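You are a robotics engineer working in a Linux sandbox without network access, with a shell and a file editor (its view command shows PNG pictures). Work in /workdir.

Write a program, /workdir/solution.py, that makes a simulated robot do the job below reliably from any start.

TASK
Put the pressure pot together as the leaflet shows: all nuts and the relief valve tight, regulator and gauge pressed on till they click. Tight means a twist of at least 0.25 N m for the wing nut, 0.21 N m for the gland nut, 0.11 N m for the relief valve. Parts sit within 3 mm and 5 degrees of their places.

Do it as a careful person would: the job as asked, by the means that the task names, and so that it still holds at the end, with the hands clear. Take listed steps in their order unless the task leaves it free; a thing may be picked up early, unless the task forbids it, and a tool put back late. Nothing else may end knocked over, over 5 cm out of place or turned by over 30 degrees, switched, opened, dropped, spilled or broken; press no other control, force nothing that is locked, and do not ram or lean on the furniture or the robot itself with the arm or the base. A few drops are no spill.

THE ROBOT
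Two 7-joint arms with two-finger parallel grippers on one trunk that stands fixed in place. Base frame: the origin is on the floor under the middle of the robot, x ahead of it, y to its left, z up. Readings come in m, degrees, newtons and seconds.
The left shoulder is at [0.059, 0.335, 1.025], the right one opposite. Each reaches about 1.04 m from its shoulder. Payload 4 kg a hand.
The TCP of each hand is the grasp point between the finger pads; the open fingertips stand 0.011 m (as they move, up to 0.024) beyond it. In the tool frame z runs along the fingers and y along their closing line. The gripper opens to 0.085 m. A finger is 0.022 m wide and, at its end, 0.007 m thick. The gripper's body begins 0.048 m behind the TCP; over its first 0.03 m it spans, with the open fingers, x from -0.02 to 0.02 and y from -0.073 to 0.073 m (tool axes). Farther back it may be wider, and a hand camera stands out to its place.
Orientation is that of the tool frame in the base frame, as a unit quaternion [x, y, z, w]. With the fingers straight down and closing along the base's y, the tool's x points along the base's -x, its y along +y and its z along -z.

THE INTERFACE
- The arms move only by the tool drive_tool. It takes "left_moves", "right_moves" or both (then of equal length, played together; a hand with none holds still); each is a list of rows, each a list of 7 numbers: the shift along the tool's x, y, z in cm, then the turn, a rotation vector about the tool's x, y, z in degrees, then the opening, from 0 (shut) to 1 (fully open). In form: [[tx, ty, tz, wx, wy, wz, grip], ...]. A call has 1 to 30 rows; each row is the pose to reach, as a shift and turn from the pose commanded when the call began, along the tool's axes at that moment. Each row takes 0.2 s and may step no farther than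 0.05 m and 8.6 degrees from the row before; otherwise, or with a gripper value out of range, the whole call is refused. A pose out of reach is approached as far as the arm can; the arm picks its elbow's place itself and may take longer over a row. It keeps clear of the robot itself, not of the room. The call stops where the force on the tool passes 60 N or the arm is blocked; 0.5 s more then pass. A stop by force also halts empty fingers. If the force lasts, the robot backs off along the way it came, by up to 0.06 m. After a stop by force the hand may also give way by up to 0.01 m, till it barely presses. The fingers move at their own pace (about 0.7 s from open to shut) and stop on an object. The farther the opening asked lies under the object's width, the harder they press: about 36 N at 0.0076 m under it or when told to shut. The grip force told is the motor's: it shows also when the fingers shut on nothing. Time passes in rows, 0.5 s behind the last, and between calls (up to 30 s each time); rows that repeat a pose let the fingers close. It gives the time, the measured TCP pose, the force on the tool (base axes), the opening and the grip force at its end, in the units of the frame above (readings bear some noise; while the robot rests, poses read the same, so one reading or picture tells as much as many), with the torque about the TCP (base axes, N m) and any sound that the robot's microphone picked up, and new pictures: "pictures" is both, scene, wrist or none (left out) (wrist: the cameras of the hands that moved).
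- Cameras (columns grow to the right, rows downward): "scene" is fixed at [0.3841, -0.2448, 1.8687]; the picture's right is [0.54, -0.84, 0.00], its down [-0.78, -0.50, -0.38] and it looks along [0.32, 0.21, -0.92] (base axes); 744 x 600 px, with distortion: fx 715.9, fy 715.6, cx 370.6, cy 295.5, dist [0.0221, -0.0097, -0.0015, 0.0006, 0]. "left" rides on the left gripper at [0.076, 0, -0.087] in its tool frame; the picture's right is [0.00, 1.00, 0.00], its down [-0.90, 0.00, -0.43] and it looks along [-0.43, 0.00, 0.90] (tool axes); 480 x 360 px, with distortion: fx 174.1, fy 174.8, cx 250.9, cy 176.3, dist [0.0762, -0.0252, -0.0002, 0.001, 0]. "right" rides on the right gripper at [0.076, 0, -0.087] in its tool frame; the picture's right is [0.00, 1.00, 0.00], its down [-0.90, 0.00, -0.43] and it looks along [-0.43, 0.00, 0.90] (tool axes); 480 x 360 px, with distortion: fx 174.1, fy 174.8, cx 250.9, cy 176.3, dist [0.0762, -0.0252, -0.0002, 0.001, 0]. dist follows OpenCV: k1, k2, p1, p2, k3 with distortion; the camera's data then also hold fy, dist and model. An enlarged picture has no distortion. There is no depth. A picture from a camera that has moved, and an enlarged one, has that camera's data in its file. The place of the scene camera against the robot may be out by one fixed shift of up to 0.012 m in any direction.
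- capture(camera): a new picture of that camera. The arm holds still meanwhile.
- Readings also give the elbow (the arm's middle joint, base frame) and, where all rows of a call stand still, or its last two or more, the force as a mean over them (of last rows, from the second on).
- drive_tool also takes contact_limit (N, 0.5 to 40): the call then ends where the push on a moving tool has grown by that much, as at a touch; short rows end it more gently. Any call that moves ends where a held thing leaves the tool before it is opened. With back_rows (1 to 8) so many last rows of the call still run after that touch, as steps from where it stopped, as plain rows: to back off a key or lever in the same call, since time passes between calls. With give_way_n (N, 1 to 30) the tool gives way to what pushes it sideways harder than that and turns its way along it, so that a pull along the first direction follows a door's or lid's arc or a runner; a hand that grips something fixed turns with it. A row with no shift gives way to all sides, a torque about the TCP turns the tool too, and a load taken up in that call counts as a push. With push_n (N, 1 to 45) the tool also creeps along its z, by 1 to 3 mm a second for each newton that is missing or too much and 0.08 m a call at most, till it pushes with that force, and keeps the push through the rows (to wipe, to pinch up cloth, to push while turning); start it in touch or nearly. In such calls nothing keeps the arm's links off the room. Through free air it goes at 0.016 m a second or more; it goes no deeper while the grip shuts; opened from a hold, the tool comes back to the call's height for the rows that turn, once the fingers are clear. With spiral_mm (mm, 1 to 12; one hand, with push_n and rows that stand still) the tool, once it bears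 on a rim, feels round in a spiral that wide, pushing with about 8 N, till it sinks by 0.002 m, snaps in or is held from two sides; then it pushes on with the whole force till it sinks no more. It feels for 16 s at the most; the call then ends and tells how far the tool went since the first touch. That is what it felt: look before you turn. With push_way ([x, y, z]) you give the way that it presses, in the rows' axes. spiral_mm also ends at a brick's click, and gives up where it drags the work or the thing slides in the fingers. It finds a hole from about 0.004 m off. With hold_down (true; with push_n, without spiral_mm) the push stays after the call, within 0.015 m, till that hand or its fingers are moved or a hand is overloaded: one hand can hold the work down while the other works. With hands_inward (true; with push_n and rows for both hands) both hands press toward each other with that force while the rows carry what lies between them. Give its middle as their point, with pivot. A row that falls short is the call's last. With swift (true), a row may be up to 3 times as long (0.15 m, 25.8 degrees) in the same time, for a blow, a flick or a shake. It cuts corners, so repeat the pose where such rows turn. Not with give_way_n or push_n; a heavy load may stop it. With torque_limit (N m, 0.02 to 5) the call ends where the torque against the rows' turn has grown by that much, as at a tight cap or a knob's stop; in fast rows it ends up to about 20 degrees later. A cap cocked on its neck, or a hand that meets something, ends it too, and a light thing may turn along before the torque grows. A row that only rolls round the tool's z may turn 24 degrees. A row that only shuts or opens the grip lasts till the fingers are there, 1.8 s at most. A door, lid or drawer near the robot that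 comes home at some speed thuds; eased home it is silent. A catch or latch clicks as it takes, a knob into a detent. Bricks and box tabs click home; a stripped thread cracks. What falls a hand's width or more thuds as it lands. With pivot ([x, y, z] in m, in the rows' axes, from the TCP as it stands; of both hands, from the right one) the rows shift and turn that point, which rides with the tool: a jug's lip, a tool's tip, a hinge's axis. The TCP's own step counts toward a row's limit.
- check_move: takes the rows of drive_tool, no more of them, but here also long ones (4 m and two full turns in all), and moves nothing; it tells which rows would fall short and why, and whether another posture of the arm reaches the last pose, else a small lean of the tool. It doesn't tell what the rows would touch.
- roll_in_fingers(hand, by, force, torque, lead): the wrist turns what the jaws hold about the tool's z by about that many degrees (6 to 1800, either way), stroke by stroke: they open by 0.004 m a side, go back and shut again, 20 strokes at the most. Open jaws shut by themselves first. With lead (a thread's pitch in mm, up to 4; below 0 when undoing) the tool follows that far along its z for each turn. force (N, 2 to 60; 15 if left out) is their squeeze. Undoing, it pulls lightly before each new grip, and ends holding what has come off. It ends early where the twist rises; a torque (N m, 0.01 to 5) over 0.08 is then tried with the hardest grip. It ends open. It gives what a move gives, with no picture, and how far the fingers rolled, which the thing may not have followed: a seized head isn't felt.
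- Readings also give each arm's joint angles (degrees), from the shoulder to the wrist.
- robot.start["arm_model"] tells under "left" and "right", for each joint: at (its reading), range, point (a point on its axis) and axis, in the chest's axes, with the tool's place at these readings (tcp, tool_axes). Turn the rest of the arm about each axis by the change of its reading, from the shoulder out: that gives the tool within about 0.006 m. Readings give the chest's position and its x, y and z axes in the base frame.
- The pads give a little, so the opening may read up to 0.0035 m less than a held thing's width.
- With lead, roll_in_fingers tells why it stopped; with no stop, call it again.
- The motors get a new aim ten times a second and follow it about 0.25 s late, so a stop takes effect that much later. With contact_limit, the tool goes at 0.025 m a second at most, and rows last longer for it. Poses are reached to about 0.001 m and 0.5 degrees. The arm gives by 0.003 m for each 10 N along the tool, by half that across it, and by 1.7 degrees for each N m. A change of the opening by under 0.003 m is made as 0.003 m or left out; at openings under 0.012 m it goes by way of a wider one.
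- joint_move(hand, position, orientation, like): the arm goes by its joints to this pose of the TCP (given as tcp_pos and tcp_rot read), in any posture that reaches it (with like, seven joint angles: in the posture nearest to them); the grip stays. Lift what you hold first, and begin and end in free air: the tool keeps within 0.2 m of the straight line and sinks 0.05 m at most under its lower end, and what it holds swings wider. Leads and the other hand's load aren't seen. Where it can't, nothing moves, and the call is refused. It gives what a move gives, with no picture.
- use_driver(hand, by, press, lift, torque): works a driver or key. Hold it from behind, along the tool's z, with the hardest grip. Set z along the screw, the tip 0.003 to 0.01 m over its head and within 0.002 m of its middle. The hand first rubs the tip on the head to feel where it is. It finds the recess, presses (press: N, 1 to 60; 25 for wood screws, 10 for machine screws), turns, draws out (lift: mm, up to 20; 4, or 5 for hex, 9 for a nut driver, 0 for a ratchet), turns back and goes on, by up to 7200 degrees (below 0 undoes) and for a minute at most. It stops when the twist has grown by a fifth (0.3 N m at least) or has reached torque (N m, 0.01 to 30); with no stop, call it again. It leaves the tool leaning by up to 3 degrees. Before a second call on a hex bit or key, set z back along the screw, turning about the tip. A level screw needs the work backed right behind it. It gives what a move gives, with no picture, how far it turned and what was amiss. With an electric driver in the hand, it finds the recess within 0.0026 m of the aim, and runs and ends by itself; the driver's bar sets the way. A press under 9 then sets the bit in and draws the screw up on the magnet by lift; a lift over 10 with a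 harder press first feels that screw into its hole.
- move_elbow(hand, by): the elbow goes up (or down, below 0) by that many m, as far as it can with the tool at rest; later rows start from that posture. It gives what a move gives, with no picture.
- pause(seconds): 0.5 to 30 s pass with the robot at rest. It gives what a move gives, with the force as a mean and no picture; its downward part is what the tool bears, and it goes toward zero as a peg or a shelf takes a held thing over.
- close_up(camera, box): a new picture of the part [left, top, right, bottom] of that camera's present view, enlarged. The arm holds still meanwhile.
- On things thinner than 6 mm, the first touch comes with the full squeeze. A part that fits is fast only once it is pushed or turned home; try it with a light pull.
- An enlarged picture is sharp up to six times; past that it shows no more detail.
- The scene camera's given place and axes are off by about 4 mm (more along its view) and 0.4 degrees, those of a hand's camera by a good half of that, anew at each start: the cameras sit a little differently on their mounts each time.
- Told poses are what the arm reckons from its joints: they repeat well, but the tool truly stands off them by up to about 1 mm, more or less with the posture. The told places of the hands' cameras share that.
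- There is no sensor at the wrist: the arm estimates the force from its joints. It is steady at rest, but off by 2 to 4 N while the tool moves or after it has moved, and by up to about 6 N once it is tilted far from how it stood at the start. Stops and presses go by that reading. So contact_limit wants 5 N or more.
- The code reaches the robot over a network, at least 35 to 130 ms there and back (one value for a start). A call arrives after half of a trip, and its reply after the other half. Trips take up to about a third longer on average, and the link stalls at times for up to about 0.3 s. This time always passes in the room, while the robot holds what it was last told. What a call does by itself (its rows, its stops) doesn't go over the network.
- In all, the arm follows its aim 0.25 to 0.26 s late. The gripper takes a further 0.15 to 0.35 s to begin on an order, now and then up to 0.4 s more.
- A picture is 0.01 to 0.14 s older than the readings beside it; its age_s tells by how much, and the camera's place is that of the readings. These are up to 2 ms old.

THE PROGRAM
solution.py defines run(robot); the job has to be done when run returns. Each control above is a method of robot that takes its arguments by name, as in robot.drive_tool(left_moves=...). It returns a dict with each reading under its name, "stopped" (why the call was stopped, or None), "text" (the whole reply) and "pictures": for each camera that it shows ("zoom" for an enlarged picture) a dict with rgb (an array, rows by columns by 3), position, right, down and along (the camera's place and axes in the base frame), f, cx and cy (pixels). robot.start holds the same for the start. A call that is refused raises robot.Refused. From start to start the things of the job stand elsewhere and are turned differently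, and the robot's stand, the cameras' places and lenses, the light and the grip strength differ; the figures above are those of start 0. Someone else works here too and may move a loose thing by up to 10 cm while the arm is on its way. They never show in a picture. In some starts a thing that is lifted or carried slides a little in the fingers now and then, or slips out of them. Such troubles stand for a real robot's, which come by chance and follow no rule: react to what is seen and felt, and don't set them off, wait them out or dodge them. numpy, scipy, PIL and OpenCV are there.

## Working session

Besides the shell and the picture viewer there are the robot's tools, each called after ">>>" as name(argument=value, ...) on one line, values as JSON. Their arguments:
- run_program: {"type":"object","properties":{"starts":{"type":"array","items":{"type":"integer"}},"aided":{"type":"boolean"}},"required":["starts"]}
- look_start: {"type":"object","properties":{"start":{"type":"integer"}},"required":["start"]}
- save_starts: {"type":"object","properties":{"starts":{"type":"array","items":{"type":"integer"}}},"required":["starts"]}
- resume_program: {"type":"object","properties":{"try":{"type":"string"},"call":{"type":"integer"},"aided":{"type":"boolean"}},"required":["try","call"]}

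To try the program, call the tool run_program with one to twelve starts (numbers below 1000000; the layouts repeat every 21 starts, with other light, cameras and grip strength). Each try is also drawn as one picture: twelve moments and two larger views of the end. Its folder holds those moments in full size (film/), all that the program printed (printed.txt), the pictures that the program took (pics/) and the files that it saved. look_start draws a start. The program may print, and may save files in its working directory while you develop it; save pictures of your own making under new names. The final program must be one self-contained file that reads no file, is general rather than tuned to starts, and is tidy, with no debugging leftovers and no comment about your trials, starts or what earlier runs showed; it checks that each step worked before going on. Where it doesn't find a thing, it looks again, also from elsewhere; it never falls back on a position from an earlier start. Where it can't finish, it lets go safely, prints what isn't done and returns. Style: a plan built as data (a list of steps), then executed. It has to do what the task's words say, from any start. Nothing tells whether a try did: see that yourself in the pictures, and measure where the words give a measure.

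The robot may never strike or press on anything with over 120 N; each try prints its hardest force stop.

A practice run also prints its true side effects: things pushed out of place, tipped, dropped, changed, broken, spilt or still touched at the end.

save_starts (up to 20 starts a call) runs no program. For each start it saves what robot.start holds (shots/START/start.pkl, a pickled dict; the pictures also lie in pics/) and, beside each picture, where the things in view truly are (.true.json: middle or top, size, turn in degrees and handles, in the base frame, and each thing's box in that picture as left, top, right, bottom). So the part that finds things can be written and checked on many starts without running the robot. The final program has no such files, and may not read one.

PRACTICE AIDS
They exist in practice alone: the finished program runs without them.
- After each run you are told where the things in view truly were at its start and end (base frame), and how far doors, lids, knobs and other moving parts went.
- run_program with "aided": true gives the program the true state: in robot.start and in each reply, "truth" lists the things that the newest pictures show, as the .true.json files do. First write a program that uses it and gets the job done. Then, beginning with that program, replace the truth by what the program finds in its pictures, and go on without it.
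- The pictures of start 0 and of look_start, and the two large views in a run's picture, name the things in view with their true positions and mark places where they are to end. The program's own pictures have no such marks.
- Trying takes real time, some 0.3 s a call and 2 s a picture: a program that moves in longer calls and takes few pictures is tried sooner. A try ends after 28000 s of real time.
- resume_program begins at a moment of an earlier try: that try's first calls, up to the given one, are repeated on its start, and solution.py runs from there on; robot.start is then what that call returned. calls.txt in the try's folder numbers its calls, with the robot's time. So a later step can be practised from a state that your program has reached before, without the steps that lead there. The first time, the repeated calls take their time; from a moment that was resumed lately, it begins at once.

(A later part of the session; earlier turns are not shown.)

```bash
cd /workdir; cat src/75_job.py src/80_run.py
```

```text
# ---------------------------------------------------------------- doing it

@dataclass
class Work:
    """How far a step has come."""
    step: Step
    part: Part
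    failed: list = field(default_factory=list)       # the tool's axes in the grasps tried
    cramped: bool = False                            # it can't be taken where it stands the way it is to be fitted
    hand: Hand = None                                # that put the part on
    grasp: Pose = None                               # where its tool last held it, in the pot's frame
    stroke: float = 0                                # degrees that the wrist may still turn it on
    fast: bool = False                               # felt to be tight, or heard to click


class Job(Crew):
    def prepare(self):
        """Finds everything, brings the pot into reach and calibrates the cameras on it."""
        self.search()
        self.bench.note_homes()
        self.persist(self.draw_pot)
        self.calibrate_all()

    def calibrate_all(self):
        for hand in sorted(self.hands.values(), key=lambda hand: flat(hand.aim.p - self.pot.pose.p)):
            self.persist(lambda: self.calibrate(hand))

    def persist(self, action):
        """Does an action, putting things right and trying again if it goes wrong."""
        troubles = []
        while len(troubles) < 12 and sum(isinstance(trouble, Gone) for trouble in troubles) < 2:
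            try:
                if troubles:
                    self.recover()
                return action()
            except Trouble as trouble:
                print(f"trouble: {trouble}")
                troubles.append(trouble)
        raise troubles[-1]

    def recover(self):
        """Frees the hands and finds what is missing."""
        for hand in self.hands.values():
            if hand.lost_load:
                part = hand.load.part
                part.pose, part.missing = Pose.upright((hand.pose @ hand.load.pose).at_height(BENCH).p), True
                hand.load = None
            elif hand.load and not self.pot.missing:
                self.put_back(hand)
                self.measure_pot(hand)
        pot_moved = self.pot.missing
        self.search()
        if pot_moved:
            self.draw_pot()

    def put_back(self, hand):
        """Sets the load down where it can be taken anew."""
        load, part = hand.load, hand.load.part
        goal = self.bench.best_rest(hand.side, load, hand.aim @ load.pose)
        rise = 0.045 if part.kind == "tube" and goal.tilt < UPRIGHT else 0.025
        self.travel(hand, goal.shifted(UP * (rise + 0.02)) @ load.pose.inverse())
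        part.pose = self.lower(hand, goal, rise, 0, 4 * MM, slack=0.028)
        hand.load = None
        hand.set_fingers(load.gap + 0.012)
        hand.go(hand.aim.shifted(hand.aim.R[:, 2] * -0.03))

    def clear_hands(self):
        """Sets down what the hands still hold, and takes them away from the work."""
        for hand in sorted(self.hands.values(), key=lambda hand: hand.aim.p[2]):
            with suppress(Trouble):
                if hand.load and not hand.lost_load:
                    self.put_back(hand)
            with suppress(Trouble):
                if hand.load and not hand.lost_load:
                    hand.touch(hand.aim.at_height(BENCH + 0.025))
                    hand.set_fingers(hand.gap + 0.012)
                hand.load = None
                self.park(hand)

    def draw_pot(self, wanted=None):
        """Slides the pot to where the hands can work on it."""
        hand = self.free_hand(self.pot.pose.p + (0, -0.03, 0))
        self.measure_pot(hand)
        spot = self.bench.best_spot(wanted)
        for _ in range(3):
            if self.bench.spot_margin(self.pot.pose.p, wanted) > min(self.bench.spot_margin(spot, wanted) - 2.5 * MM, 0.012):
                return
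            (self.slide_open_pot if self.pot.kind == "pot" else self.slide_closed_pot)(hand, spot - self.pot.pose.p)
            self.pot.pose = self.pot.pose.shifted(spot - self.pot.pose.p)
            self.measure_pot(hand)

    def slide_open_pot(self, hand, by):
        """Tows it with two fingers behind its near wall."""
        way, tools = unit(by), []
        for lean, turned in product((0, 10, 20, 30), (0, 180)):
            R = turn(np.cross(unit((self.pot.pose.p - SHOULDERS[hand.side]) * [1, 1, 0]), UP), lean) @ tool_axes(heading(by) + turned)
            tools.append(Pose(self.pot.pose.p + UP * 0.086 + way * 0.028 - R[:, 2] * 0.02, R))
        tool = max(tools, key=lambda tool: min(reach_left(hand.side, tool.shifted(UP * 0.07)), 0.004, spin_left(hand.side, tool) * MM))
        hand.opening = 0.05
        self.travel(hand, tool.shifted(UP * 0.05))
        self.sight_again(hand)
        if not hand.move(tool, contact_limit=10):
            raise Lost(self.pot)
        hand.shift(by + way * 0.018, pace=0.008)
        hand.shift(way * -0.015)

    def sight_again(self, hand):
        """Makes sure that the pot hasn't been moved."""
        before = self.pot.pose
        self.sight(hand, self.pot, 0.012, 20)
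        if flat(self.pot.pose.p - before.p) > 0.008:
            raise Lost(self.pot)

    def slide_closed_pot(self, hand, by):
        """Takes it by the boss of its lid."""
        pot, grip = self.pot.pose, GRIPS["lid"]
        tools = [pot.shifted(UP * LID_SEAT * MM) @ grasp_on(grip, yaw, 0) for yaw in range(0, 360, 10)]
        tool = max(tools, key=lambda tool: min(self.bench.room_for(tool, 0.038, None), spin_left(hand.side, tool) * MM))
        hand.opening = 0.038
        self.travel(hand, tool.shifted(UP * 0.06))
        self.sight_again(hand)
        if not hand.move(tool, contact_limit=10):
            raise Lost(self.pot)
        hand.set_fingers(0)
        hand.shift(by, pace=0.005)
        hand.set_fingers(0.038)

    # ------------------------------------------------------------ taking and bringing

    def choose(self, work, planner):
        """The hand that is to take a part, opened for it, and its grasp. Slides the pot aside if that is in the way."""
        part, grip = work.part, work.part.grip
        room, side, grasp = planner(work.step, part, work.failed)
        beside_pot = flat(part.waist - self.pot.pose.p) < 0.15
        if (room < -1.5 * MM or room < 1.5 * MM and beside_pot) and not self.bench.on_pot(part):
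            self.draw_pot(part)
            room, side, grasp = planner(work.step, part, work.failed)
        work.cramped = room < (-1.5 if planner == self.bench.best_grasp else -5) * MM
        if work.cramped:
            raise Lost(part, f"there is no room to take the {part.kind}")
        hand = self.hands[side]
        self.take_turn(hand)
        hand.opening = (grip.width + 2 * grip.room) * MM
        return hand, grasp

    def approach(self, work):
        """Brings a hand over a standing part and looks at it. Gives the hand, its grasp on the part and the picture."""
        part = work.part
        for _ in range(4):
            (hand, grasp), before = self.choose(work, self.bench.best_grasp), part.pose
            tool = part.pose @ grasp
            high = tool.at_height(self.bench.safe_height(tool, tool))
            vantage = self.bench.vantages(hand.side, part, high, overhead=work.step.way == "press_on")[0]
            self.travel(hand, vantage)
            view = self.sight(hand, part, 0.015)
            if flat(part.pose.p - before.p) < 0.008 and abs(wrap(part.pose.yaw - before.yaw, part.shape.period)) < 10:
                part.pose = Pose(part.pose.p, before.R).spun(wrap(part.pose.yaw - before.yaw, part.shape.period))
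                if vantage is not high:
                    self.travel(hand, high)
                return hand, grasp, view
        raise Lost(part)

    @staticmethod
    def close_on(hand, part, grasp, slack):
        """Feels down to a grasp, or to within `slack` over it, and takes the part in the fingers."""
        grip, tool = part.grip, part.pose @ grasp
        hand.touch(tool)
        if hand.pose.p[2] > tool.p[2] + slack:
            raise Lost(part, f"the fingers met something beside the {part.kind}")
        hand.set_fingers(max(grip.width - grip.squeeze, 0) * MM)
        if not max(grip.width - 3.5, 1) * MM < hand.gap < (grip.width + 3) * MM:
            hand.set_fingers((grip.width + 2 * grip.room) * MM)
            raise Lost(part, f"the fingers didn't close on the {part.kind}")
        inside = hand.pose.inverse() @ part.pose
        inside.p[1] = grasp.inverse().p[1]
        hand.load, part.pose = Load(part, inside, hand.gap), None

    def pick_fallen(self, work):
        hand, grasp = self.choose(work, self.bench.best_rescue)
        tool = work.part.pose @ grasp
        work.failed.append(tool.R)
        self.travel(hand, tool.shifted(tool.R[:, 2] * -0.035))
        hand.go(tool.shifted(tool.R[:, 2] * -0.02))
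        self.close_on(hand, work.part, grasp, 6 * MM)
        hand.go(hand.aim.shifted(UP * 0.015), pace=0.01)
        return hand

    def pick(self, work):
        """Takes a part the way it is to be fitted. One that lies or is cramped is first stood up in the open, but for the tube."""
        part, grip = work.part, GRIPS[work.part.kind]
        if part.pose.tilt > UPRIGHT or work.cramped:
            hand = self.pick_fallen(work)
            if part.kind == "tube" and self.bench.best_seat(work.step, hand.side, hand.load)[0] > 0:
                return hand
            self.put_back(hand)
            work.failed.clear()
            if part.pose.tilt > UPRIGHT:
                raise Lost(part, f"the {part.kind} doesn't stand yet")
        hand, grasp, view = self.approach(work)
        shows, views = self.bench.viewer(part), [view]
        work.failed.append(hand.aim.R)
        hand.move((part.pose @ grasp).shifted(UP * max(0.02, part.shape.height - grip.tips * MM + 0.008)))
        if shows(hand.pose) > 0.7:
            views.append(self.sight(hand, part, 0.005, 0))
        self.settle(part, views)
        if flat(part.pose.p - part.home.p) < 0.012:
            part.home = part.pose.at_height(part.home.p[2])
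        self.close_on(hand, part, grasp, 2.7 * MM)
        if shows(hand.pose) > 0.7:
            self.check_load(hand)
        hand.go(hand.aim.shifted(UP * 0.015), pace=0.01)
        return hand

    def settle(self, part, views):
        """Fixes a standing part's height from all pictures, and its place from the nearest one."""
        pose = fit(views, part.shape, part.pose, (0.02, 0.02, 0.004, 0, 0, 0.1)).pose
        level = min([*part.levels, self.bench.deck[2]], key=lambda level: abs(level - pose.p[2]))
        if abs(level - pose.p[2]) < 3 * MM:
            pose = pose.at_height(level)
        part.pose = fit(views[-1:], part.shape, pose, (0.02, 0.02, 0.0002, 0, 0, 0.1)).pose

    def line_up(self, hand, step):
        """Carries the load to just over its place. Gives its seat in the base frame."""
        load = hand.load
        self.take_turn(hand)
        seat = self.bench.best_seat(step, hand.side, load)[1]
        over = (self.pot.pose @ seat).shifted(UP * ((step.mouth - step.at[2]) * MM + 0.025))
        tool = over @ load.pose.inverse()
        aside = unit(tool.R[:, 0] * [1, 1, 0]) * -(0.06 if step.kind == "lid" else 0.025)
        high = tool.shifted(aside).at_height(max(tool.p[2], self.bench.safe_height(hand.aim, tool, load)))
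        self.carry(hand, high)
        self.check_load(hand)
        if high.p[2] > tool.p[2] + 0.015:
            hand.go(over.shifted(aside) @ load.pose.inverse(), pace=0.03)
            self.check_load(hand)
        self.check_pot(hand)
        if load.part.big:
            return self.pot.pose @ seat
        view = self.look(hand, self.pot.pose(np.array([*step.at[:2], min(step.mouth - 8, 130)]) * MM) + BALL * 0.03, self.pot)
        mouth = self.pot.shape.near(step.at, 14)
        return fit([view], mouth, self.pot.pose, (0.001, 0.001, 0.0002, 0, 0, 0), reach=1.2 * MM).pose @ seat

    def lower(self, hand, goal, rise, short, beyond, slack):
        """Lowers the load from `rise` over its goal to `short` over it, or by `beyond` more if it doesn't
        touch. Where it is held up by over `slack`, it tries a little aside. Gives the goal that worked."""
        load = hand.load
        along, across = unit(hand.aim.R[:, 0] * [1, 1, 0]), hand.aim.R[:, 1]
        for tries, (a, b) in enumerate([(0, 0), (0, 0), (1, 0), (-1, 0), (0, 1), (0, -1), (2, 0), (-2, 0)]):
            aim = goal.shifted((a * along + b * across) * 0.9 * MM)
            if tries:
                hand.shift(UP * 0.008, pace=0.01)
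                self.check_load(hand)
            for height in (0.012, 0.002):
                hand.go(aim.shifted(UP * (rise + height)) @ load.pose.inverse(), pace=0.02)
            hand.touch(aim.shifted(UP * (short - beyond)) @ load.pose.inverse())
            hand.check_hold()
            if (hand.pose @ load.pose).p[2] - goal.p[2] < short + slack:
                return aim
        raise Trouble(f"the {load.part.kind} doesn't go on")

    def put_on(self, work, beyond=3 * MM):
        """Brings the part onto its place, and still holds it there."""
        step = work.step
        hand = next((hand for hand in self.hands.values() if hand.load), None) or self.pick(work)
        rise, short = (step.mouth - step.at[2]) * MM, step.short * MM
        goal = self.lower(hand, self.line_up(hand, step), rise, short, beyond, np.clip((rise - short) / 2, 1.7 * MM, 4 * MM))
        work.part.seat, work.hand, work.fast, hand.load = self.pot.pose.inverse() @ goal, hand, False, None

    def let_go(self, work):
        step = work.step
        work.grasp = self.pot.pose.inverse() @ work.hand.aim
        work.hand.set_fingers((step.thread.swing if step.thread else GRIPS[step.kind].width + 7) * MM)

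    def grip_again(self, work):
        hand, tool = work.hand, self.pot.pose @ work.grasp
        hand.opening = (work.step.thread.swing if work.step.thread else GRIPS[work.step.kind].width + 7) * MM
        self.travel(hand, tool.shifted(UP * 0.03))
        hand.touch(tool)
        hand.set_fingers(0)

    def sight_seated(self, hand, part, swing):
        """The part where it should sit, turned by up to `swing` degrees and perhaps not quite down."""
        shape, goal = part.shape, self.bench.place_of(part)
        view = self.look(hand, outline(shape, goal, 0.015), part)
        goal = find_yaw(view, shape, goal, swing)
        play = 0.001 if part.big else 0.0002
        return max((fit([view], shape, goal.shifted(UP * rise * MM), (play, play, 0.003, 0.02, 0.02, 0.1))
                    for rise in (0, 2.5, 5, 8)), key=lambda seen: seen.quality)

    def inspect(self, work):
        """Makes sure, from several sides if need be, that a part is on its place. Gives how far it stands above its seat."""
        hand, step, part = work.hand, work.step, work.part
        tool, loose = self.pot.pose @ work.grasp, step.way == "press_on" and not work.fast
        top = self.bench.place_of(part).p[2] + part.shape.height + (0.09 if part.big else 0.035)
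        tool = tool.at_height(max(top, self.bench.safe_height(tool, tool)))
        self.take_turn(hand)
        for vantage in [tool] * (not loose) + self.bench.vantages(hand.side, part, tool, overhead=True)[:3:2]:
            self.travel(hand, vantage)
            if step.kind != "lid":
                self.check_pot(hand, 10)
                part.seat = Pose(np.array(step.at) * MM, part.seat.R)
            goal, seen = self.bench.place_of(part), self.sight_seated(hand, part, 180 if step.thread else 45 * loose)
            if seen.quality > CLEAR and flat(seen.pose.p - goal.p) < 2.2 * MM and seen.pose.tilt < 4:
                part.seat = self.pot.pose.inverse() @ Pose.upright(goal.p, seen.pose.yaw)
                return seen.pose.p[2] - goal.p[2]
        part.pose, part.seat = seen.pose, None
        raise Lost(part)

    # ------------------------------------------------------------ the ways to fit a part

    def run_round(self, work):
        """Runs the shut fingertips round inside a ring, so that it drops over the lip everywhere."""
        hand, ring = work.hand, self.bench.place_of(work.part)
        middle = Pose(ring.p + UP * (0.0036 + tip_length(0)), tool_axes(swing_and_twist(hand.aim.R)[1]))
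        poses = []
        for angle in range(0, 460, 11):
            corner = np.abs(toward(angle) @ middle.R) @ FINGERTIPS
            touching = np.sqrt(0.0664 ** 2 - FINGERTIPS @ FINGERTIPS + corner ** 2) - corner
            poses.append(middle.shifted(toward(angle) * (touching - 0.012 * max(1 - angle / 90, 0) ** 2)))
        hand.go(hand.aim.shifted(UP * 0.03))
        hand.opening = 0
        self.travel(hand, poses[0], z=hand.aim.p[2])
        if hand.drive(poses[1:22], held=True):
            hand.drive(poses[22:] + [middle.shifted((poses[-1].p - middle.p) * 0.8)], held=True)

    def lay_on(self, work, beyond, finish=None):
        part = work.part
        if not part.seat:
            self.put_on(work, beyond)
            self.let_go(work)
            if finish:
                finish(work)
        height = self.inspect(work)
        if height > 4 * MM:
            part.pose, part.seat = self.bench.place_of(part).shifted(UP * height), None
            raise Trouble(f"the {part.kind} doesn't lie flat")

    def drop_in(self, work):
        self.lay_on(work, 0)

    def lay_round(self, work):
        self.lay_on(work, 0, self.run_round)

    def set_down(self, work):
        self.lay_on(work, 3 * MM)

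    def pot_follows(self, hand, axis, degrees):
        """Whether the pot has followed a part's turn by so many degrees about that axis."""
        before, shape = self.pot.pose, self.pot.shape
        view = self.look(hand, outline(shape, before, 0.03), self.pot)
        give = (hand.pose.p - hand.aim.p) * [1, 1, 0]
        guess = likeliest([view], shape, [before.swung(turn(UP, -angle), axis).shifted(share * give)
                                        for angle in np.arange(0, min(degrees, 40) + 5, 0.7) for share in (0, 1)])
        seen = fit([view], shape, guess, (0.002, 0.002, 0.0002, 0, 0, 0.02), reach=3 * MM)
        unturned = fit([view], shape, before, (0.002, 0.002, 0.0002, 0, 0, 0), reach=3 * MM)
        if seen.quality < max(CLEAR, unturned.quality + 0.04) or wrap(before.yaw - seen.pose.yaw) < 2.5:
            return False
        self.pot.pose = seen.pose
        return True

    def tighten(self, work, free, most):
        """Turns a part down in strokes, lets go and inspects it. After `free` turns it goes on in short steps till
        the pot turns along or the wings force the fingers apart, or, slipping on a round part, for `most` turns."""
        hand, thread, gap = work.hand, work.step.thread, work.hand.gap
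        axis, yaw = self.bench.place_of(work.part).p, self.pot.pose.yaw
        free, most, gone, wary, followed = 360 * free, 360 * most, 0.0, 0.0, False
        try:
            while gone < most and not (work.fast or followed):
                if work.stroke < 3:
                    hand.set_fingers(thread.swing * MM)
                    hand.twist(axis, -thread.stroke)
                    hand.set_fingers(0)
                    work.stroke += thread.stroke
                    if hand.gap < (GRIPS[work.step.kind].width - 3.5) * MM:
                        raise Trouble(f"the fingers didn't close on the {work.step.kind}")
                running, gap = wary <= gone < free - 1, min(gap, hand.gap)
                asked = min(work.stroke, free - gone if running else thread.step)
                angle = hand.twist(axis, asked, thread.pitch * MM, **({"torque_limit": SAFE_TWIST} if running else {}))
                gone, work.stroke = gone + max(angle, 5), work.stroke - angle
                wary = wary if angle == asked else gone + 60
                if gone < wary or not running:
                    work.fast, followed = thread.winged and hand.gap > gap + 1 * MM, self.pot_follows(hand, axis, angle)
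            work.fast = work.fast or not (thread.winged or followed)
        finally:
            self.let_go(work)
        height = self.inspect(work)
        work.fast = work.fast or wrap(yaw - self.pot.pose.yaw) > 2
        return height

    def is_on(self, work):
        """Whether a part has been put on. One that was lost from sight may have been found there again, and held."""
        step, part = work.step, work.part
        if work.hand and part.pose and not part.seat:
            seat = Pose.upright(np.array(step.at) * MM, part.pose.yaw - self.pot.pose.yaw)
            off = self.pot.pose.inverse()(part.pose.p) - seat.p
            if flat(off) < 2.5 * MM and (work.fast or off[2] < (step.short - 2.5) * MM):
                part.seat = seat
        return part.seat is not None

    def screw_on(self, work):
        thread = work.step.thread
        if self.is_on(work):
            height = self.inspect(work)
        else:
            self.put_on(work)
            work.stroke = thread.stroke
            height = self.tighten(work, thread.free, thread.most)
        for _ in range(2):
            if work.fast and height < SEATED:
                break
            lag = wrap(work.part.seat.yaw + 90 - work.grasp.yaw, 180) * thread.winged
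            work.grasp, work.stroke, work.fast = work.grasp.swung(turn(UP, lag), work.part.seat.p), work.stroke + lag, False
            self.grip_again(work)
            height = self.tighten(work, 0, max(height, 0) / MM / thread.pitch + 2)
        if not (work.fast and height < SEATED):
            raise Trouble(f"the {work.step.kind} doesn't come tight")

    @staticmethod
    def push(hand, give):
        """Pushes straight down, harder and harder, till a click or till the tool has sunk by `give`."""
        start = hand.aim
        for depth in np.arange(0.008, 0.045, 0.006):
            going = hand.drive([start.shifted(-UP * depth)], held=True, contact_limit=40)
            clicked, sunk = hand.heard_click, start.p[2] - hand.pose.p[2]
            if clicked or not going or sunk > give:
                break
        hand.drive([start.shifted(-UP * sunk)], held=True)
        return clicked

    def push_on_top(self, work):
        hand, shape = work.hand, work.part.shape
        hand.opening = 2 * shape.solids[np.argmax(shape.solids[:, 4]), 2] - 0.008
        top = self.bench.place_of(work.part).p + UP * (shape.height + tip_length(hand.opening))
        tool = Pose(top, tool_axes(swing_and_twist(hand.aim.R)[1]))
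        self.travel(hand, tool.shifted(UP * 0.015))
        hand.touch(tool.shifted(-UP * 0.002))
        work.fast = self.push(hand, 0.006) or work.fast

    def press_on(self, work):
        """Sets the part on its pin, turns it to face right, since the click locks it, and presses it home."""
        part = work.part
        if not self.is_on(work):
            self.put_on(work)
            self.let_go(work)
        pushed = False
        for _ in range(6):
            height, askew = self.inspect(work), part.seat.yaw
            if work.fast and height < SEATED:
                return
            if pushed and abs(askew) < 3:
                self.push_on_top(work)
                continue
            self.grip_again(work)
            if abs(askew) > 1.5:
                work.hand.twist(self.bench.place_of(part).p, askew)
                part.seat = part.seat.spun(-askew)
            if abs(askew) < 5:
                work.fast, pushed = self.push(work.hand, 0.006), True
            self.let_go(work)
        raise Trouble(f"the {work.step.kind} doesn't click")

    def do(self, step):
        loose = [part for part in self.bench.parts if part.kind == step.kind and not part.seat]
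        work = Work(step, min(loose, key=lambda part: flat(part.pose.p - self.pot.pose.p)))
        self.persist(lambda: getattr(self, step.way)(work))
        if step.kind == "lid":
            self.pot.kind = "closed pot"
            self.calibrate_all()


def run(robot):
    job, undone = Job(robot), list(PLAN)
    try:
        job.prepare()
        while undone:
            job.do(undone[0])
            undone.pop(0)
    except Trouble as trouble:
        print(f"giving up: {trouble}")
    job.clear_hands()
    print("not done: " + ", ".join(step.kind for step in undone) if undone else "the pressure pot is put together")
```

```bash
cd /workdir; cat src/60_bench.py
```

```text
# ---------------------------------------------------------------- what stands on the bench

FRONT = 0.495                                        # the bench's edge
LEVELS = {"pot": (0,), "closed pot": (0,), "liner": (0,), "lid": (0,), "gasket": (12, 0), "washer": (16, 8, 0)}
ON_BOARD = (8, 0)                                    # mm over the bench at which the parts can rest
DECKS = {"pot": 102, "closed pot": LID_SEAT + 6}     # and on the pot
ANY_TILT = (22, 45, 68, 90)                          # degrees at which they can lean or lie
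TILTS = {"liner": (90,), "gasket": (7, 15, 25), "lid": (7, 15, 25), "washer": (20, 40), "wing nut": (25, 90, 126),
         "tube": (60, 88), "gland nut": (*ANY_TILT, 180), "gauge": (*ANY_TILT, 180)}
STEADY = {"wing nut": 24, "gland nut": 15}           # degrees of tilt from which they drop back upright
UPRIGHT = 6                                          # degrees of tilt that don't count


@dataclass(eq=False)
class Part:
    kind: str
    pose: Pose = None            # where it was last seen
    missing: bool = True         # whether it has to be looked for
    home: Pose = None            # where it stood at first
    seat: Pose = None            # where it sits in the pot's frame, once it is fitted

    @property
    def shape(self):
        return SHAPES[self.kind]

    @property
    def big(self):
        return self.shape.radius > 0.05

    @property
    def levels(self):
        return BENCH + np.array(LEVELS.get(self.kind, ON_BOARD)) * MM

    @property
    def tilts(self):
        return TILTS.get(self.kind, ANY_TILT)

    @property
    def grip(self):
        return ACROSS_WINGS if self.kind == "wing nut" and abs(self.pose.R[2, 0]) > 0.6 else GRIPS[self.kind]

    @property
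    def waist(self):
        return self.pose(UP * self.grip.waist * MM)

    @property
    def leeway(self):
        """How far off a first glimpse of it may be."""
        return 0.045 if self.kind == "tube" else 0.018

    def resting(self, spot, R):
        """Its pose at rest over a spot, with these axes."""
        return Pose(spot - [*(R @ self.shape.middle)[:2], outline(self.shape, Pose(R=R))[:, 2].min()], R)

    def fallen(self, spot, tilts):
        """The poses in which it may lean or lie over a spot."""
        poses = []
        for tilt in tilts:
            tilted = self.resting(np.zeros(3), turn((0, 1, 0), tilt))
            count = 1 if tilt % 180 == 0 else 8 + int(2 * np.pi * self.shape.extent * np.sin(np.radians(tilt)) / (4 * MM))
            poses += [Pose.upright(spot, yaw) @ tilted for yaw in np.arange(count) * 360 / count]
        return poses


def cylinders(shape, pose):
    """Upright cylinders (x, y, r, z0, z1) that hold a part at that pose."""
    pieces = [(x, y, r, a, b) for x, y, r, z0, z1 in shape.solids
              for cuts in [np.linspace(z0, z1, 2 + int((z1 - z0) * flat(pose.R[:, 2]) / r))] for a, b in zip(cuts, cuts[1:])]
    x, y, r, z0, z1 = np.transpose(pieces)
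    low, high = pose(np.column_stack([x, y, z0])), pose(np.column_stack([x, y, z1]))
    rim = r * flat(pose.R[:, 2])
    return np.column_stack([(low + high)[:, :2] / 2, r + np.hypot(*(high - low)[:, :2].T) / 2,
                            np.minimum(low[:, 2], high[:, 2]) - rim, np.maximum(low[:, 2], high[:, 2]) + rim])


def clearance(points, obstacles):
    """The least distance from these points to upright cylinders; below 0 inside."""
    middle = points.mean(0)
    near = np.hypot(*(obstacles[:, :2] - middle[:2]).T) - obstacles[:, 2] < np.ptp(points[:, :2], axis=0).max() + 0.03
    if not near.any():
        return 0.03
    x, y, r, z0, z1 = obstacles[near].T[:, :, None]
    side = np.hypot(points[:, 0] - x, points[:, 1] - y) - r
    ends = np.maximum(z0 - points[:, 2], points[:, 2] - z1)
    return float(min(0.03, np.where((side > 0) & (ends > 0), np.hypot(side, ends), np.maximum(side, ends)).min()))


def rim_of(middle, along, length, width):
    """The rim of a low board, as upright cylinders."""
    corners = Pose.upright(middle, heading(along))(CORNERS * [length / 2 - 0.01, width / 2 - 0.01, 0])
    return [[x, y, 0.01, 0, BENCH + 0.007] for a, b in zip(corners[[0, 1, 3, 2]], corners[[1, 3, 2, 0]])
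            for x, y, _ in np.linspace(a, b, int(flat(a - b) / 0.01))]


def grasp_on(grip, yaw, lean, side=1, aside=0):
    """The tool's pose in the frame of a part that it grips."""
    R = tool_axes(yaw, lean)
    depth = 7.0 if lean else 2.0                     # of the pad's point that comes to lie on the part's axis
    height = grip.tips + 11 * np.sin(np.radians(abs(lean))) + depth * np.cos(np.radians(lean))
    pad = UP * height + R[:, 1] * side * grip.wall + toward(yaw) * aside
    return Pose(pad * MM - R[:, 2] * (tip_length(grip.width * MM) - depth * MM), R)


def headroom(tool, over=0.022):
    """How far the hand behind its fingers keeps above what stands that far `over` the bench; below 0 also where it slants too much."""
    points = hand_points(FULL)
    return min(tool(points[points[:, 2] < -0.045])[:, 2].min() - BENCH - over, (tool.tilt - 123) * MM)


def righted(load, now):
    """The most upright axes with which a hand can leave its load, now at that pose, on the bench."""
    steady = STEADY.get(load.part.kind, 0)
    for tilt in sorted({0, steady / 2, steady, *(90,) * (now.tilt > 110)}):
        R = turn((0, 1, 0), tilt) @ turn(UP, -heading(load.pose.R[2]))
        if headroom(load.part.resting(UP * BENCH, R) @ load.pose.inverse(), 0.006) > 0:
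            return R
    return now.R


def shunned(tool, failed):
    """What it counts against a tool's pose that its fingers closed the same way in grasps that failed."""
    return 25 * sum(int(abs(along) > 0.85) + int(along > 0.85) for along in (R[:, 1] @ tool.R[:, 1] for R in failed))


class Bench:
    """Where the things are, and where the hands have room among them."""

    def __init__(self):
        self.pot = Part("pot")
        self.parts = [Part(step.kind) for step in PLAN]
        self.stands = np.zeros((0, 5))               # what holds the tube
        self.boards = np.zeros((0, 5))               # what the other parts wait on
        self.rims = np.zeros((0, 5))                 # of those boards, going by the parts on them

    def note_homes(self):
        for part in self.parts:
            part.home = part.pose
        self.stands = np.array([[*part.home.p[:2], 0.035, 0, BENCH + 0.045] for part in self.parts if part.kind == "tube"])
        self.boards = np.array([[*part.home.p[:2], part.shape.radius + 0.035, 0, BENCH + 0.022]
                                for part in self.parts if part.levels[0] > BENCH])
        nuts, (tube, gauge) = (np.array([part.home.p * [1, 1, 0] for part in self.parts if part.kind in kinds])
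                               for kinds in (("washer", "wing nut"), ("tube", "gauge")))
        self.rims = np.array(rim_of(nuts.mean(0), np.linalg.svd(nuts - nuts.mean(0))[2][0], 0.2, 0.11)
                             + rim_of(tube + unit(gauge - tube) * 0.12, gauge - tube, 0.29, 0.07))

    @property
    def deck(self):
        """The middle of the pot's top."""
        return self.pot.pose.at_height(BENCH + DECKS[self.pot.kind] * MM).p

    def on_pot(self, part):
        return part.pose.p[2] > BENCH + 0.08

    def place_of(self, part):
        return self.pot.pose @ part.seat if part.seat else part.pose

    def solids(self, *but, sure=False):
        """All things but these, as upright cylinders; if `sure`, only those whose place is known."""
        things = [part for part in [self.pot] + self.parts if part not in but and self.place_of(part)
                  and not (sure and (self.pot if part.seat else part).missing)]
        return np.vstack([np.zeros((0, 5))] + [cylinders(part.shape, self.place_of(part)) for part in things])

    def obstacles(self, but=None):
        """Everything but one part, as cylinders that reach down to the bench."""
        return np.vstack([self.stands, self.solids(but)]) * [1, 1, 1, 0, 1]

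    def cover(self, *but):
        """A test for what all things but these hide."""
        solids = self.solids(*but, sure=True)
        return lambda points, eye: behind(solids, points + 2.5 * MM * unit(eye - points), eye, 0.5 * MM)

    def viewer(self, part):
        """A test for the share of a part that shows to the camera of a tool."""
        hidden = self.cover(part)
        points = self.place_of(part)(AROUND * part.shape.radius + part.shape.middle)
        return lambda tool: 1 - hidden(points, (tool @ CAMERA).p).mean()

    def vantages(self, side, part, tool, overhead):
        """That pose of a tool at several rolls, those first that show the part best, if asked from `overhead`."""
        shows = self.viewer(part)
        tools = [tool] + [tool.spun(roll) for roll in (45, -45, 90, -90, 135, -135, 180)]
        if overhead:
            tools = [tool.shifted((self.place_of(part).p - (tool @ CAMERA).p) * [1, 1, 0]) for tool in tools]
            tools = [tool.at_height(max(tool.p[2], self.safe_height(tool, tool))) for tool in tools]
        return sorted(tools, key=lambda tool: -min(shows(tool), 0.9) * (min(spin_left(side, tool), reach_left(side, tool)) > 0))

    def free_spots(self, side):
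        """Places on the bare bench that this hand reaches, the best first."""
        taken = np.vstack([self.obstacles(), self.boards])

        def worth(spot):
            room = (np.hypot(*(taken[:, :2] - spot[:2]).T) - taken[:, 2] - 0.5 * (taken[:, 4] - BENCH)).min()
            reach = reach_left(side, Pose(spot + UP * 0.22, POINTING_DOWN))
            return min(room, 0.07, 5 * reach) - 0.03 * flat(spot - self.pot.pose.p)
        spots = [np.array([x, y, BENCH]) for x in np.arange(FRONT + 0.06, 0.8, 0.015) for y in np.arange(-0.5, 0.5, 0.02)]
        return sorted(spots, key=worth, reverse=True)[:25]

    def room_round(self, points, but):
        """How far these points keep from the other things on their way down."""
        things, rims = (clearance(points, solids[solids[:, 4] > points[:, 2].min() + 0.5 * MM])
                        for solids in (self.obstacles(but), self.rims))
        return min(things, max(rims, rims / 10))

    def room_for(self, tool, gap, but):
        return self.room_round(tool(hand_points(gap)), but)

    def safe_height(self, start, goal, load=None):
        """The TCP's height at which the hand and its load clear all things between two poses."""
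        below, around = 0.03, 0.105
        if load:
            shape = load.part.shape
            below = max(below, *(end.p[2] - cylinders(shape, end @ load.pose)[:, 3].min() for end in (start, goal)))
            around = max(around, *(flat(end.R @ load.pose.p) + shape.radius + 0.02 for end in (start, goal)))
        things = self.obstacles(load and load.part)
        way = start.p[:2] + np.linspace(0, 1, 20)[:, None] * (goal.p - start.p)[:2]
        near = np.linalg.norm(way[:, None] - things[:, :2], axis=2).min(0) < things[:, 2] + around
        return max([BENCH + 0.045, *things[near, 4]]) + below + (0.03 if load and load.part.big else 0.018)

    def relief(self, but, margin):
        """The height of all things but one, grown by a margin all round, as a function of points."""
        def cell(points):
            return np.clip(np.rint((points[..., :2] + (0, 1)) / 0.004), 0, 499).astype(int)
        heights = np.full((500, 500), BENCH, np.float32)
        for thing in sorted(np.vstack([self.obstacles(but), self.boards]), key=lambda thing: thing[4]):
            cv2.circle(heights, cell(thing)[::-1].tolist(), int((thing[2] + margin) / 0.004) + 1, float(thing[4]), -1)
        return lambda points: heights[tuple(cell(points).T)] + margin

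    def way_in(self, hand, goal):
        """Where, beside the pot and well away from the bench's edge, a hand can bring its load
        while keeping it low; None if that isn't lower than `goal`."""
        load, pot = hand.load, self.pot.pose.p
        relief = self.relief(load.part, 0.022 if load.part.big else 0.012)
        body = np.vstack([hand_points(round(load.gap, 3))[::2], outline(load.part.shape, load.pose)])
        way, options = np.sign(hand.aim(load.pose.p)[1] - pot[1]), [(goal.p[2], None)]
        for azimuth, distance in product((40, 55, 70, 90), (0.125, 0.15, 0.175)):
            spot = pot + toward(way * azimuth) * (distance + load.part.shape.radius)
            via = goal.shifted(spot - goal(load.pose.p)).at_height(goal.p[2])
            if min(reach_left(hand.side, via), spin_left(hand.side, via)) > 0 and spot[0] < 0.76:
                passing = (tool.at_height(0)(body) for tool in [hand.aim] + hand.path(via.at_height(hand.aim.p[2]), 0.02))
                z = max(hand.aim.p[2], *((relief(points) - points[:, 2]).max() for points in passing))
                options.append((z + 0.1 * distance + 0.3 * max(FRONT + 0.19 - spot[0], 0), via.at_height(z)))
        return min(options, key=lambda option: option[0])[1]

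    def spot_margin(self, spot, wanted):
        """How well the pot would stand there: in reach of upright hands, and clear of the other things."""
        pot = Pose(spot, self.pot.pose.R)
        way = self.pot.pose.p + np.linspace(0.25, 1, 7)[:, None] * (spot - self.pot.pose.p)
        margins = [spot[0] - FRONT - 0.06]
        for step, part in zip(PLAN, self.parts):
            if not part.seat and part.pose and not self.on_pot(part):
                room = part.shape.radius + (0.095 if part.shape.height > 0.08 else 0.07)
                room = max(room, 0.118 if step.thread or part is wanted else 0.1) + 0.03 * flat(part.pose.R[:, 2])
                margins.append(np.hypot(*(way - part.waist)[:, :2].T).min() - room)
            if not part.seat and part.pose and (step.thread or part is wanted):
                over, seat = (Pose(p, POINTING_DOWN)
                              for p in (part.pose.p + UP * 0.15, pot(np.array([*step.at[:2], step.mouth + 50]) * MM)))
                fetches = min(max(reach_left(side, over) for side in SHOULDERS), 0)
                reach = max(reach_left(side, seat) for side in SHOULDERS if reach_left(side, over) >= fetches)
                margins.append(reach + (0 if step.thread else 0.05))
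        return min(margins)

    def best_spot(self, wanted=None):
        """The place for the pot that leaves most to spare, above all round a `wanted` part."""
        spots = [np.array([x, y, BENCH]) for x in np.arange(FRONT + 0.06, 0.66, 0.005) for y in np.arange(-0.12, 0.12, 0.004)]
        return max(spots, key=lambda spot: min(self.spot_margin(spot, wanted), 0.02) - 0.05 * abs(spot[1]) + 0.01 * spot[0])

    def ease(self, side, load, goal, over=0.006):
        """How well a hand can hold its load at that pose, to take it up or to set it down."""
        tool = goal @ load.pose.inverse()
        margin = min(reach_left(side, tool.shifted(UP * 0.08)), spin_left(side, tool) * MM, headroom(tool, over), 0.006)
        if margin > -5 * MM:
            margin = min(margin, self.room_for(tool.shifted(UP * 2.5 * MM), round(load.gap + 0.012, 3), load.part))
        return margin - 1e-5 * abs(spin(side, tool) - 180)

    def best_rest(self, side, load, now):
        """Where to set a load down that is now at that pose: upright if the hand can, else with its top toward the arm."""
        part, spots, axes = load.part, self.free_spots(side), righted(load, now)
        if Pose(R=axes).tilt <= STEADY.get(part.kind, 0) + 1:
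            spot = part.home.p if part.big or part.kind == "tube" else spots[0]
            goals = (part.resting(spot, turn(UP, yaw) @ axes) for yaw in range(0, 360, 15))
            return max(goals, key=lambda goal: self.ease(side, load, goal))

        def worth(lying):
            R = tool_axes(heading(lying.R[:, 2]), -48)
            anew = Pose(lying(UP * GRIPS[part.kind].waist * MM) - R[:, 2] * 0.02, R)
            return min(self.ease(side, load, lying), self.room_for(anew, 0.05, part) - 4 * MM, 2 * MM)
        return max((part.resting(spot, turn(UP, bearing(side, spot) + yaw - heading(axes[:, 2])) @ axes)
                    for spot in spots for yaw in (180, 150, 210, 120, 240, 100, 260)), key=worth)

    def best_rescue(self, step, part, failed):
        """The room left by the best way to take up a part that leans or lies, that hand, and its pose on the part.
        It prefers a way in which the part can then be stood up, and shuns the tool axes that `failed`."""
        grip, options = part.grip, []
        floor, downhill = outline(part.shape, part.pose)[:, 2].min(), heading(-part.pose.R[2])
        yaws = grip.yaws if part.shape.period < 360 else downhill + np.arange(0, 360, 10)
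        tips, depth = tip_length(grip.width * MM), min(grip.waist + 1.5, 9) * MM
        fingers = hand_points((grip.width + 2 * grip.room) * MM)
        for yaw, lean, wall in product(yaws, range(-175, 181, 5), (1, -1) if grip.wall else (1,)):
            R = part.pose.R @ tool_axes(yaw, lean)
            slant, slope = degrees_between(R[:, 2], -UP), abs(R[2, 1])
            for aside in (0, 6, -6) if slant < 56 and slope < 0.55 else ():
                tool = Pose(part.waist + R @ [aside * MM, wall * grip.wall * MM, depth - tips], R)
                rise = max(floor - 0.5 * MM - tool(fingers)[:, 2].min(), 0)
                if depth + rise * R[2, 2] > 1.5 * MM and abs(aside * MM + rise * R[2, 0]) < 8 * MM:
                    load = Load(part, tool.shifted(UP * rise).inverse() @ part.pose, grip.width * MM)
                    left = Pose(R=righted(load, part.pose)).tilt
                    cost = 0.5 * (slant + abs(lean)) + 100 * slope + 3 * (rise / MM + abs(aside)) + 0.3 * left + 60 * (left > 30)
                    options += [(cost + shunned(tool, failed) + 60 * flat(tool.p - SHOULDERS[side]), side, load) for side in SHOULDERS]
        best = (-1.0, None, None)
        for _, side, load in sorted(options, key=lambda option: option[0]):
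            margin = self.ease(side, load, part.pose, 0.016)
            if margin > best[0] + 0.5 * MM:
                best = margin, side, load.pose.inverse()
            if margin > 2 * MM:
                break
        return best

    def best_seat(self, step, side, load):
        """The pose at its seat (in the pot's frame) that suits the hand best, and the room that leaves."""
        grip, thread, options = GRIPS[step.kind], step.thread, []
        half = thread.stroke / 2 if thread else 0
        gap = (thread.swing if thread else grip.width + 7) * MM
        for yaw in (0,) if step.keyed else range(0, 360, 15):
            seat = Pose.upright(np.array(step.at) * MM, yaw)
            tool = self.pot.pose @ seat @ load.pose.inverse()
            high = tool.shifted(UP * (step.mouth - step.at[2] + 30) * MM)
            margin = min(reach_left(side, high), (spin_left(side, tool) - half) * MM, headroom(tool))
            if margin > 0:
                low = tool.shifted(UP * (0 if thread else step.short) * MM)
                margin = min(margin, *(self.room_for(low.turned(turn(UP, a)), gap, load.part)
                                       for a in np.linspace(-half, half, 1 + int(half / 15))))
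            options.append((min(margin, 0.006) - 1e-5 * abs(spin(side, tool) - 180), margin, seat.turned(turn(UP, half))))
        return max(options, key=lambda option: option[0])[1:]

    def best_grasp(self, step, part, failed):
        """The room left by the best way to take and fit a part, that hand, and its pose on the part.
        It shuns the tool axes that `failed`."""
        grip, shows, options = GRIPS[step.kind], self.viewer(part), []
        leans = sorted({sign * lean for lean in grip.leans for sign in (1, -1)})
        yaws, walls = grip.yaws or range(0, 360, 15), (1, -1) if grip.wall else (1,)
        for side, yaw, lean, wall, aside in product(SHOULDERS, yaws, leans, walls, grip.asides):
            load = Load(part, grasp_on(grip, yaw, lean, wall, aside).inverse(), grip.width * MM)
            tool = part.pose @ load.pose.inverse()
            high = tool.at_height(self.safe_height(tool.at_height(0).shifted(self.pot.pose.p - tool.p), tool, load))
            reach = min(reach_left(side, high), reach_left(side, tool))
            if reach > 0.002 and spin_left(side, tool) > 0:
                cost = abs(lean) + 0.3 * max(lean, 0) + 0.03 * abs(spin(side, tool) - 180) - 100 * min(reach, 0.02) \
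                    + 60 * flat(part.pose.p - SHOULDERS[side]) - 25 * shows(tool) + shunned(tool, failed) + 5 * abs(aside)
                options.append((cost, side, load))
        best = (-1.0, None, None)
        for _, side, load in sorted(options, key=lambda option: option[0]):
            grasp = load.pose.inverse()
            tool = (part.pose @ grasp).shifted(UP * max(2 - grip.tips, 0) * MM)
            margin = self.room_for(tool, (grip.width + 2 * grip.room) * MM, part)
            if margin > best[0]:
                margin = min(margin, self.best_seat(step, side, load)[0])
            if margin > best[0] + 0.5 * MM:
                best = margin, side, grasp
            if margin > (0.5 if step.thread else 4) * MM:
                break
        top = outline(part.shape, part.pose.shifted(UP * 0.05))
        return min(best[0], self.room_round(top, part)), *best[1:]
```

```bash
cd /workdir; for s in 161 162 163 164; do echo "=== $s"; grep -n "out of reach" runs/043_start$s/log.txt | head -3 | cut -c1-260; done; echo; sed -n 395,446p runs/043_start162/log.txt | cut -c1-200
```

```text
=== 161
73:  #77 t146 r n7  (658.9 -207.0 887.7) yaw-94.6 ln20.2 F -2 1 -0 Mz -0.02 gap16.7/42 q7,74,12,72 right hand out of reach, approached as far as the arm can: row 4 (row 4: the arm is stretched; short by 0.004 m and 1.0 degrees)
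74:  #79 t149 r n2  (659.7 -207.9 886.5) yaw-94.6 ln20.8 F -1 2 -0 Mz -0.02 gap16.7/42 q8,76,6,74 right hand out of reach, approached as far as the arm can: row 1 (row 1: joint 6 at its end (1 is at the shoulder); short by 0.026 m and 7.0 degrees)
77:  #82 t152 r n2  (658.4 -207.6 896.0) yaw-94.7 ln20.5 F 0 2 0 Mz 0.08 gap30.8/0 q8,75,7,73 right hand out of reach, approached as far as the arm can: row 1 (row 1: joint 6 at its end (1 is at the shoulder); short by 0.01 m and 0.0 degrees)
=== 162
72:  #75 t147 r n8  (616.5 -209.5 887.6) yaw-85.2 ln27.6 F -0 -1 1 Mz -0.11 gap16.8/36 q10,71,19,83 right hand out of reach, approached as far as the arm can: row 6 (row 6: joint 6 at its end (1 is at the shoulder); short by 0.01 m and 9.0 degrees)
73:  #77 t149 r n5  (616.5 -209.5 886.1) yaw-85.2 ln27.6 F 0 -1 1 Mz 0.02 gap16.8/36 q10,71,20,83 right hand out of reach, approached as far as the arm can: row 1 (row 1: joint 6 at its end (1 is at the shoulder); short by 0.004 m and 2.0 degrees)
76:  #80 t152 r n2  (614.3 -209.4 895.1) yaw-85.2 ln27.6 F 0 -1 1 Mz -0.03 gap30.8/0 q10,70,20,82 right hand out of reach, approached as far as the arm can: row 1 (row 1: joint 6 at its end (1 is at the shoulder); short by 0.011 m and 0.0 degrees)
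=== 163
74:  #77 t144 r n7  (660.7 -219.4 888.2) yaw-96.4 ln20.8 F -1 -0 0 Mz 0.11 gap16.8/30 q6,76,8,71 right hand out of reach, approached as far as the arm can: row 5 (row 5: joint 6 at its end (1 is at the shoulder); short by 0.016 m and 6.0 degrees)
75:  #79 t146 r n2  (660.9 -219.6 888.2) yaw-96.4 ln20.6 F -1 -0 0 Mz 0.11 gap16.8/29 q6,76,8,70 right hand out of reach, approached as far as the arm can: row 1 (row 1: joint 6 at its end (1 is at the shoulder); short by 0.025 m and 6.0 degrees)
78:  #82 t149 r n2  (659.6 -219.6 898.5) yaw-96.5 ln20.6 F 0 -0 -0 Mz -0.06 gap30.9/0 q7,74,9,73 right hand out of reach, approached as far as the arm can: row 1 (row 1: joint 6 at its end (1 is at the shoulder); short by 0.009 m and 0.0 degrees)
=== 164
74:  #78 t148 r n7  (643.5 -208.7 886.9) yaw-82.9 ln22.9 F 0 2 0 Mz 0.10 gap16.8/29 q10,73,12,86 right hand out of reach, approached as far as the arm can: row 5 (row 5: joint 6 at its end (1 is at the shoulder); short by 0.019 m and 8.0 degrees)
75:  #80 t150 r n5  (642.9 -209.5 886.0) yaw-83.0 ln22.8 F -0 2 1 Mz 0.14 gap16.8/29 q10,72,14,86 right hand out of reach, approached as far as the arm can: row 1 (row 1: joint 6 at its end (1 is at the shoulder); short by 0.005 m and 2.0 degrees)
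78:  #83 t153 r n2  (641.7 -210.0 895.0) yaw-83.0 ln22.8 F -0 3 0 Mz 0.09 gap30.8/0 q10,72,13,86 right hand out of reach, approached as far as the arm can: row 1 (row 1: joint 6 at its end (1 is at the shoulder); short by 0.011 m and 0.0 degrees)

  fit57 check_load gland nut (688.6 426.7 820.9) yaw -2.3 tilt 89.9 q0.76 d+0.0-0.0-0.0 TRUE+0.4-9.7-18.9 y+0 t90
  #378 t664 l n2  (690.4 435.1 800.0) yaw87.5 ln55.2 F -3 -0 -1 Mz 0.40 gap30.4/36 q-29,94,1,113 
  #379 t666 l n1  (690.6 435.8 789.9) yaw87.6 ln55.1 F -3 0 -0 Mz 0.37 gap30.4/36 q-29,95,1,114 
  #380 t668 l n1 con=7 (691.0 434.9 773.6) yaw87.2 ln54.9 F -3 -0 1 Mz 0.23 gap30.4/36 q-30,96,2,115 left hand out of reach, approached as far as the arm can: row 1 (row 1: joint 4 at its end (1 is at
  #381 t669 l n1  (689.5 434.7 773.4) yaw87.5 ln54.8 F -3 0 0 Mz 0.26 gap42.9/0 q-29,96,1,115 
  #382 t670 l n1  (689.9 438.9 775.9) yaw88.1 ln54.8 F -3 -1 -0 Mz 0.27 gap42.9/0 q-30,96,1,114 left hand out of reach, approached as far as the arm can: row 1 (row 1: joint 4 at its end (1 is at the 
!! trouble: the gland nut doesn't stand yet
> recover
> search
  #384 t675 l n6  (687.3 437.1 948.3) yaw88.2 ln54.6 F -2 -0 1 Mz 0.12 gap42.9/0 q-30,83,2,103 
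  #386 t681 l n21  (563.1 428.6 1008.3) yaw178.1 ln25.1 F -1 -0 -0 Mz -0.05 gap85.0/0 q-42,18,102,9 
  #388 t684 l n1  (558.3 426.4 1008.9) yaw179.9 ln25.3 F -0 -1 -1 Mz -0.03 gap85.0/0 q-41,17,103,7 
  cands gland nut 0.71 (690 418 759) t90; gland nut 0.68 (690 418 759) t90; gland nut 0.31 (568 404 760) t86; gland nut 0.29 (603 400 760) t87;
> examine gland nut 
  #391 t691 l n7  (688.9 418.9 949.0) yaw-172.4 ln0.4 F -0 0 -1 Mz 0.05 gap85.0/0 q-16,52,46,-7 
  #392 t692 l n5  (688.8 419.0 833.3) yaw-172.4 ln0.3 F -1 -0 -1 Mz 0.04 gap85.0/0 q-16,57,57,-9 
  #395 t697 l n14  (689.9 418.5 833.4) yaw97.9 ln0.2 F -1 -0 0 Mz 0.00 gap85.0/0 q-23,61,56,72 
  #398 t703 l n21  (689.4 418.6 833.4) yaw-106.0 ln0.2 F 0 -0 -1 Mz -0.05 gap85.0/0 q-10,55,58,-68 
  #399 t705 l n5  (689.1 418.6 832.9) yaw-82.1 ln0.2 F -0 -1 0 Mz 0.00 gap85.0/0 q-8,55,58,-90 
  made out gland nut q0.70 (691.2 426.3 756.0) yaw 86.5 tilt 90.1 TRUE+1.0-0.6+0.0 t90
  fit58 make_out gland nut (691.2 426.3 756.0) yaw 86.5 tilt 90.1 q0.70 d+0.0+0.0+0.0 TRUE+0.8-8.3-19.0 y+0 t90
> pick gland nut
> pick_fallen gland nut
  #402 t720 l n5  (689.9 418.4 946.8) yaw-82.3 ln0.3 F -0 -1 -0 Mz 0.06 gap41.3/0 q-8,50,47,-90 
  #403 t723 l n10  (689.8 379.2 947.0) yaw-92.0 ln50.3 F 0 1 -0 Mz -0.03 gap41.3/0 q24,58,53,-108 
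  #404 t725 l n7  (689.3 379.7 786.9) yaw-92.0 ln50.3 F 0 -1 -0 Mz -0.12 gap41.3/0 q24,70,57,-120 
  #405 t726 l n1  (690.2 390.7 778.1) yaw-92.0 ln50.2 F 2 -1 -1 Mz 0.13 gap41.3/0 q23,71,58,-120 
  #406 t727 l n1 con=7 (690.1 406.3 764.3) yaw-92.0 ln50.3 F 0 -2 -1 Mz -0.03 gap41.3/0 q22,72,58,-120 
  #407 t728 l n1  (690.6 406.1 764.3) yaw-92.0 ln50.2 F 1 -1 -1 Mz -0.05 gap30.0/36 q22,72,58,-120 
  #408 t729 l n2  (690.5 406.0 779.6) yaw-92.1 ln50.2 F 1 -1 -2 Mz -0.03 gap30.0/35 q22,70,59,-120 
> put_back left
  #409 t731 l n7  (690.4 405.9 946.1) yaw-92.0 ln50.2 F 1 -2 -2 Mz -0.12 gap30.0/36 q22,57,56,-107 
  #410 t735 l n16  (687.9 167.2 945.8) yaw-74.8 ln39.8 F -1 -0 -0 Mz 0.22 gap30.0/36 q-13,47,71,-91 
  #411 t737 l n6  (687.6 167.7 804.5) yaw-74.4 ln40.1 F -2 -1 -0 Mz 0.28 gap30.0/36 q-15,59,77,-80 
  #412 t738 l n1  (687.7 167.4 796.8) yaw-74.4 ln40.1 F -1 -1 -0 Mz 0.18 gap30.0/36 q-15,60,77,-79 
  #413 t739 l n1  (688.1 167.5 786.5) yaw-74.4 ln40.2 F -1 -1 -1 Mz 0.10 gap30.0/36 q-15,61,77,-78 
  #414 t741 l n1 con=7 (688.0 167.4 763.6) yaw-74.4 ln40.1 F -2 -0 2 Mz 0.14 gap30.0/36 q-15,63,77,-76 STOP-force row 1 
  #415 t742 l n1  (688.0 167.3 763.6) yaw-74.4 ln40.1 F -2 -1 1 Mz 0.15 gap42.5/0 q-15,63,77,-76 
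  #416 t743 l n1  (682.7 185.7 786.5) yaw-74.4 ln40.1 F -2 -0 0 Mz 0.02 gap42.5/0 q-17,60,78,-76 
  #417 t745 l n5  (683.1 185.9 888.2) yaw-74.5 ln40.0 F -2 -0 -1 Mz 0.09 gap42.5/0 q-16,51,76,-84 
  #418 t750 l n21  (690.5 161.4 888.7) yaw170.7 ln1.9 F 1 -1 -1 Mz -0.06 gap42.5/0 q6,56,48,-14 
  #419 t750 l n1  (690.4 160.1 888.1) yaw164.8 ln0.3 F -0 0 -0 Mz -0.19 gap42.5/0 q8,57,46,-9 
  scan 0.93
  fit59 locate gland nut (691.1 156.6 741.0) yaw -74.7 tilt 0.0 q0.93 d+0.4-0.0+1.0 TRUE+0.9-0.6-1.0 y-0 t0
  #422 t754 l n5  (691.0 156.2 788.7) yaw165.4 ln0.2 F -1 0 0 Mz -0.16 gap42.5/0 q7,63,53,-12 
  scan 0.93
  fit60 locate gland nut (691.1 156.3 740.4) yaw -74.7 tilt 0.0 q0.95 d-0.3-0.0-0.6 TRUE+0.9-0.3-0.4 y-0 t0
  fit61 settle gland nut (690.8 156.5 740.0) yaw -74.7 tilt 0.0 q0.88 d-0.3+0.2-0.4 TRUE+1.2-0.5-0.0 y-0 t0
  fit62 settle gland nut (690.9 156.4 740.1) yaw -74.7 tilt 0.0 q0.94 d+0.1-0.1+0.1 TRUE+1.1-0.4-0.1 y-0 t0
  #425 t757 l n1 con=7 (690.4 156.5 767.2) yaw165.4 ln0.2 F 1 -0 -1 Mz -0.11 gap42.5/0 q7,65,54,-12 
  #426 t758 l n1  (690.4 156.4 767.6) yaw165.4 ln0.2 F 0 -0 -1 Mz -0.10 gap30.0/36 q7,65,54,-12 
  tries 0.93 0.93 0.93
```

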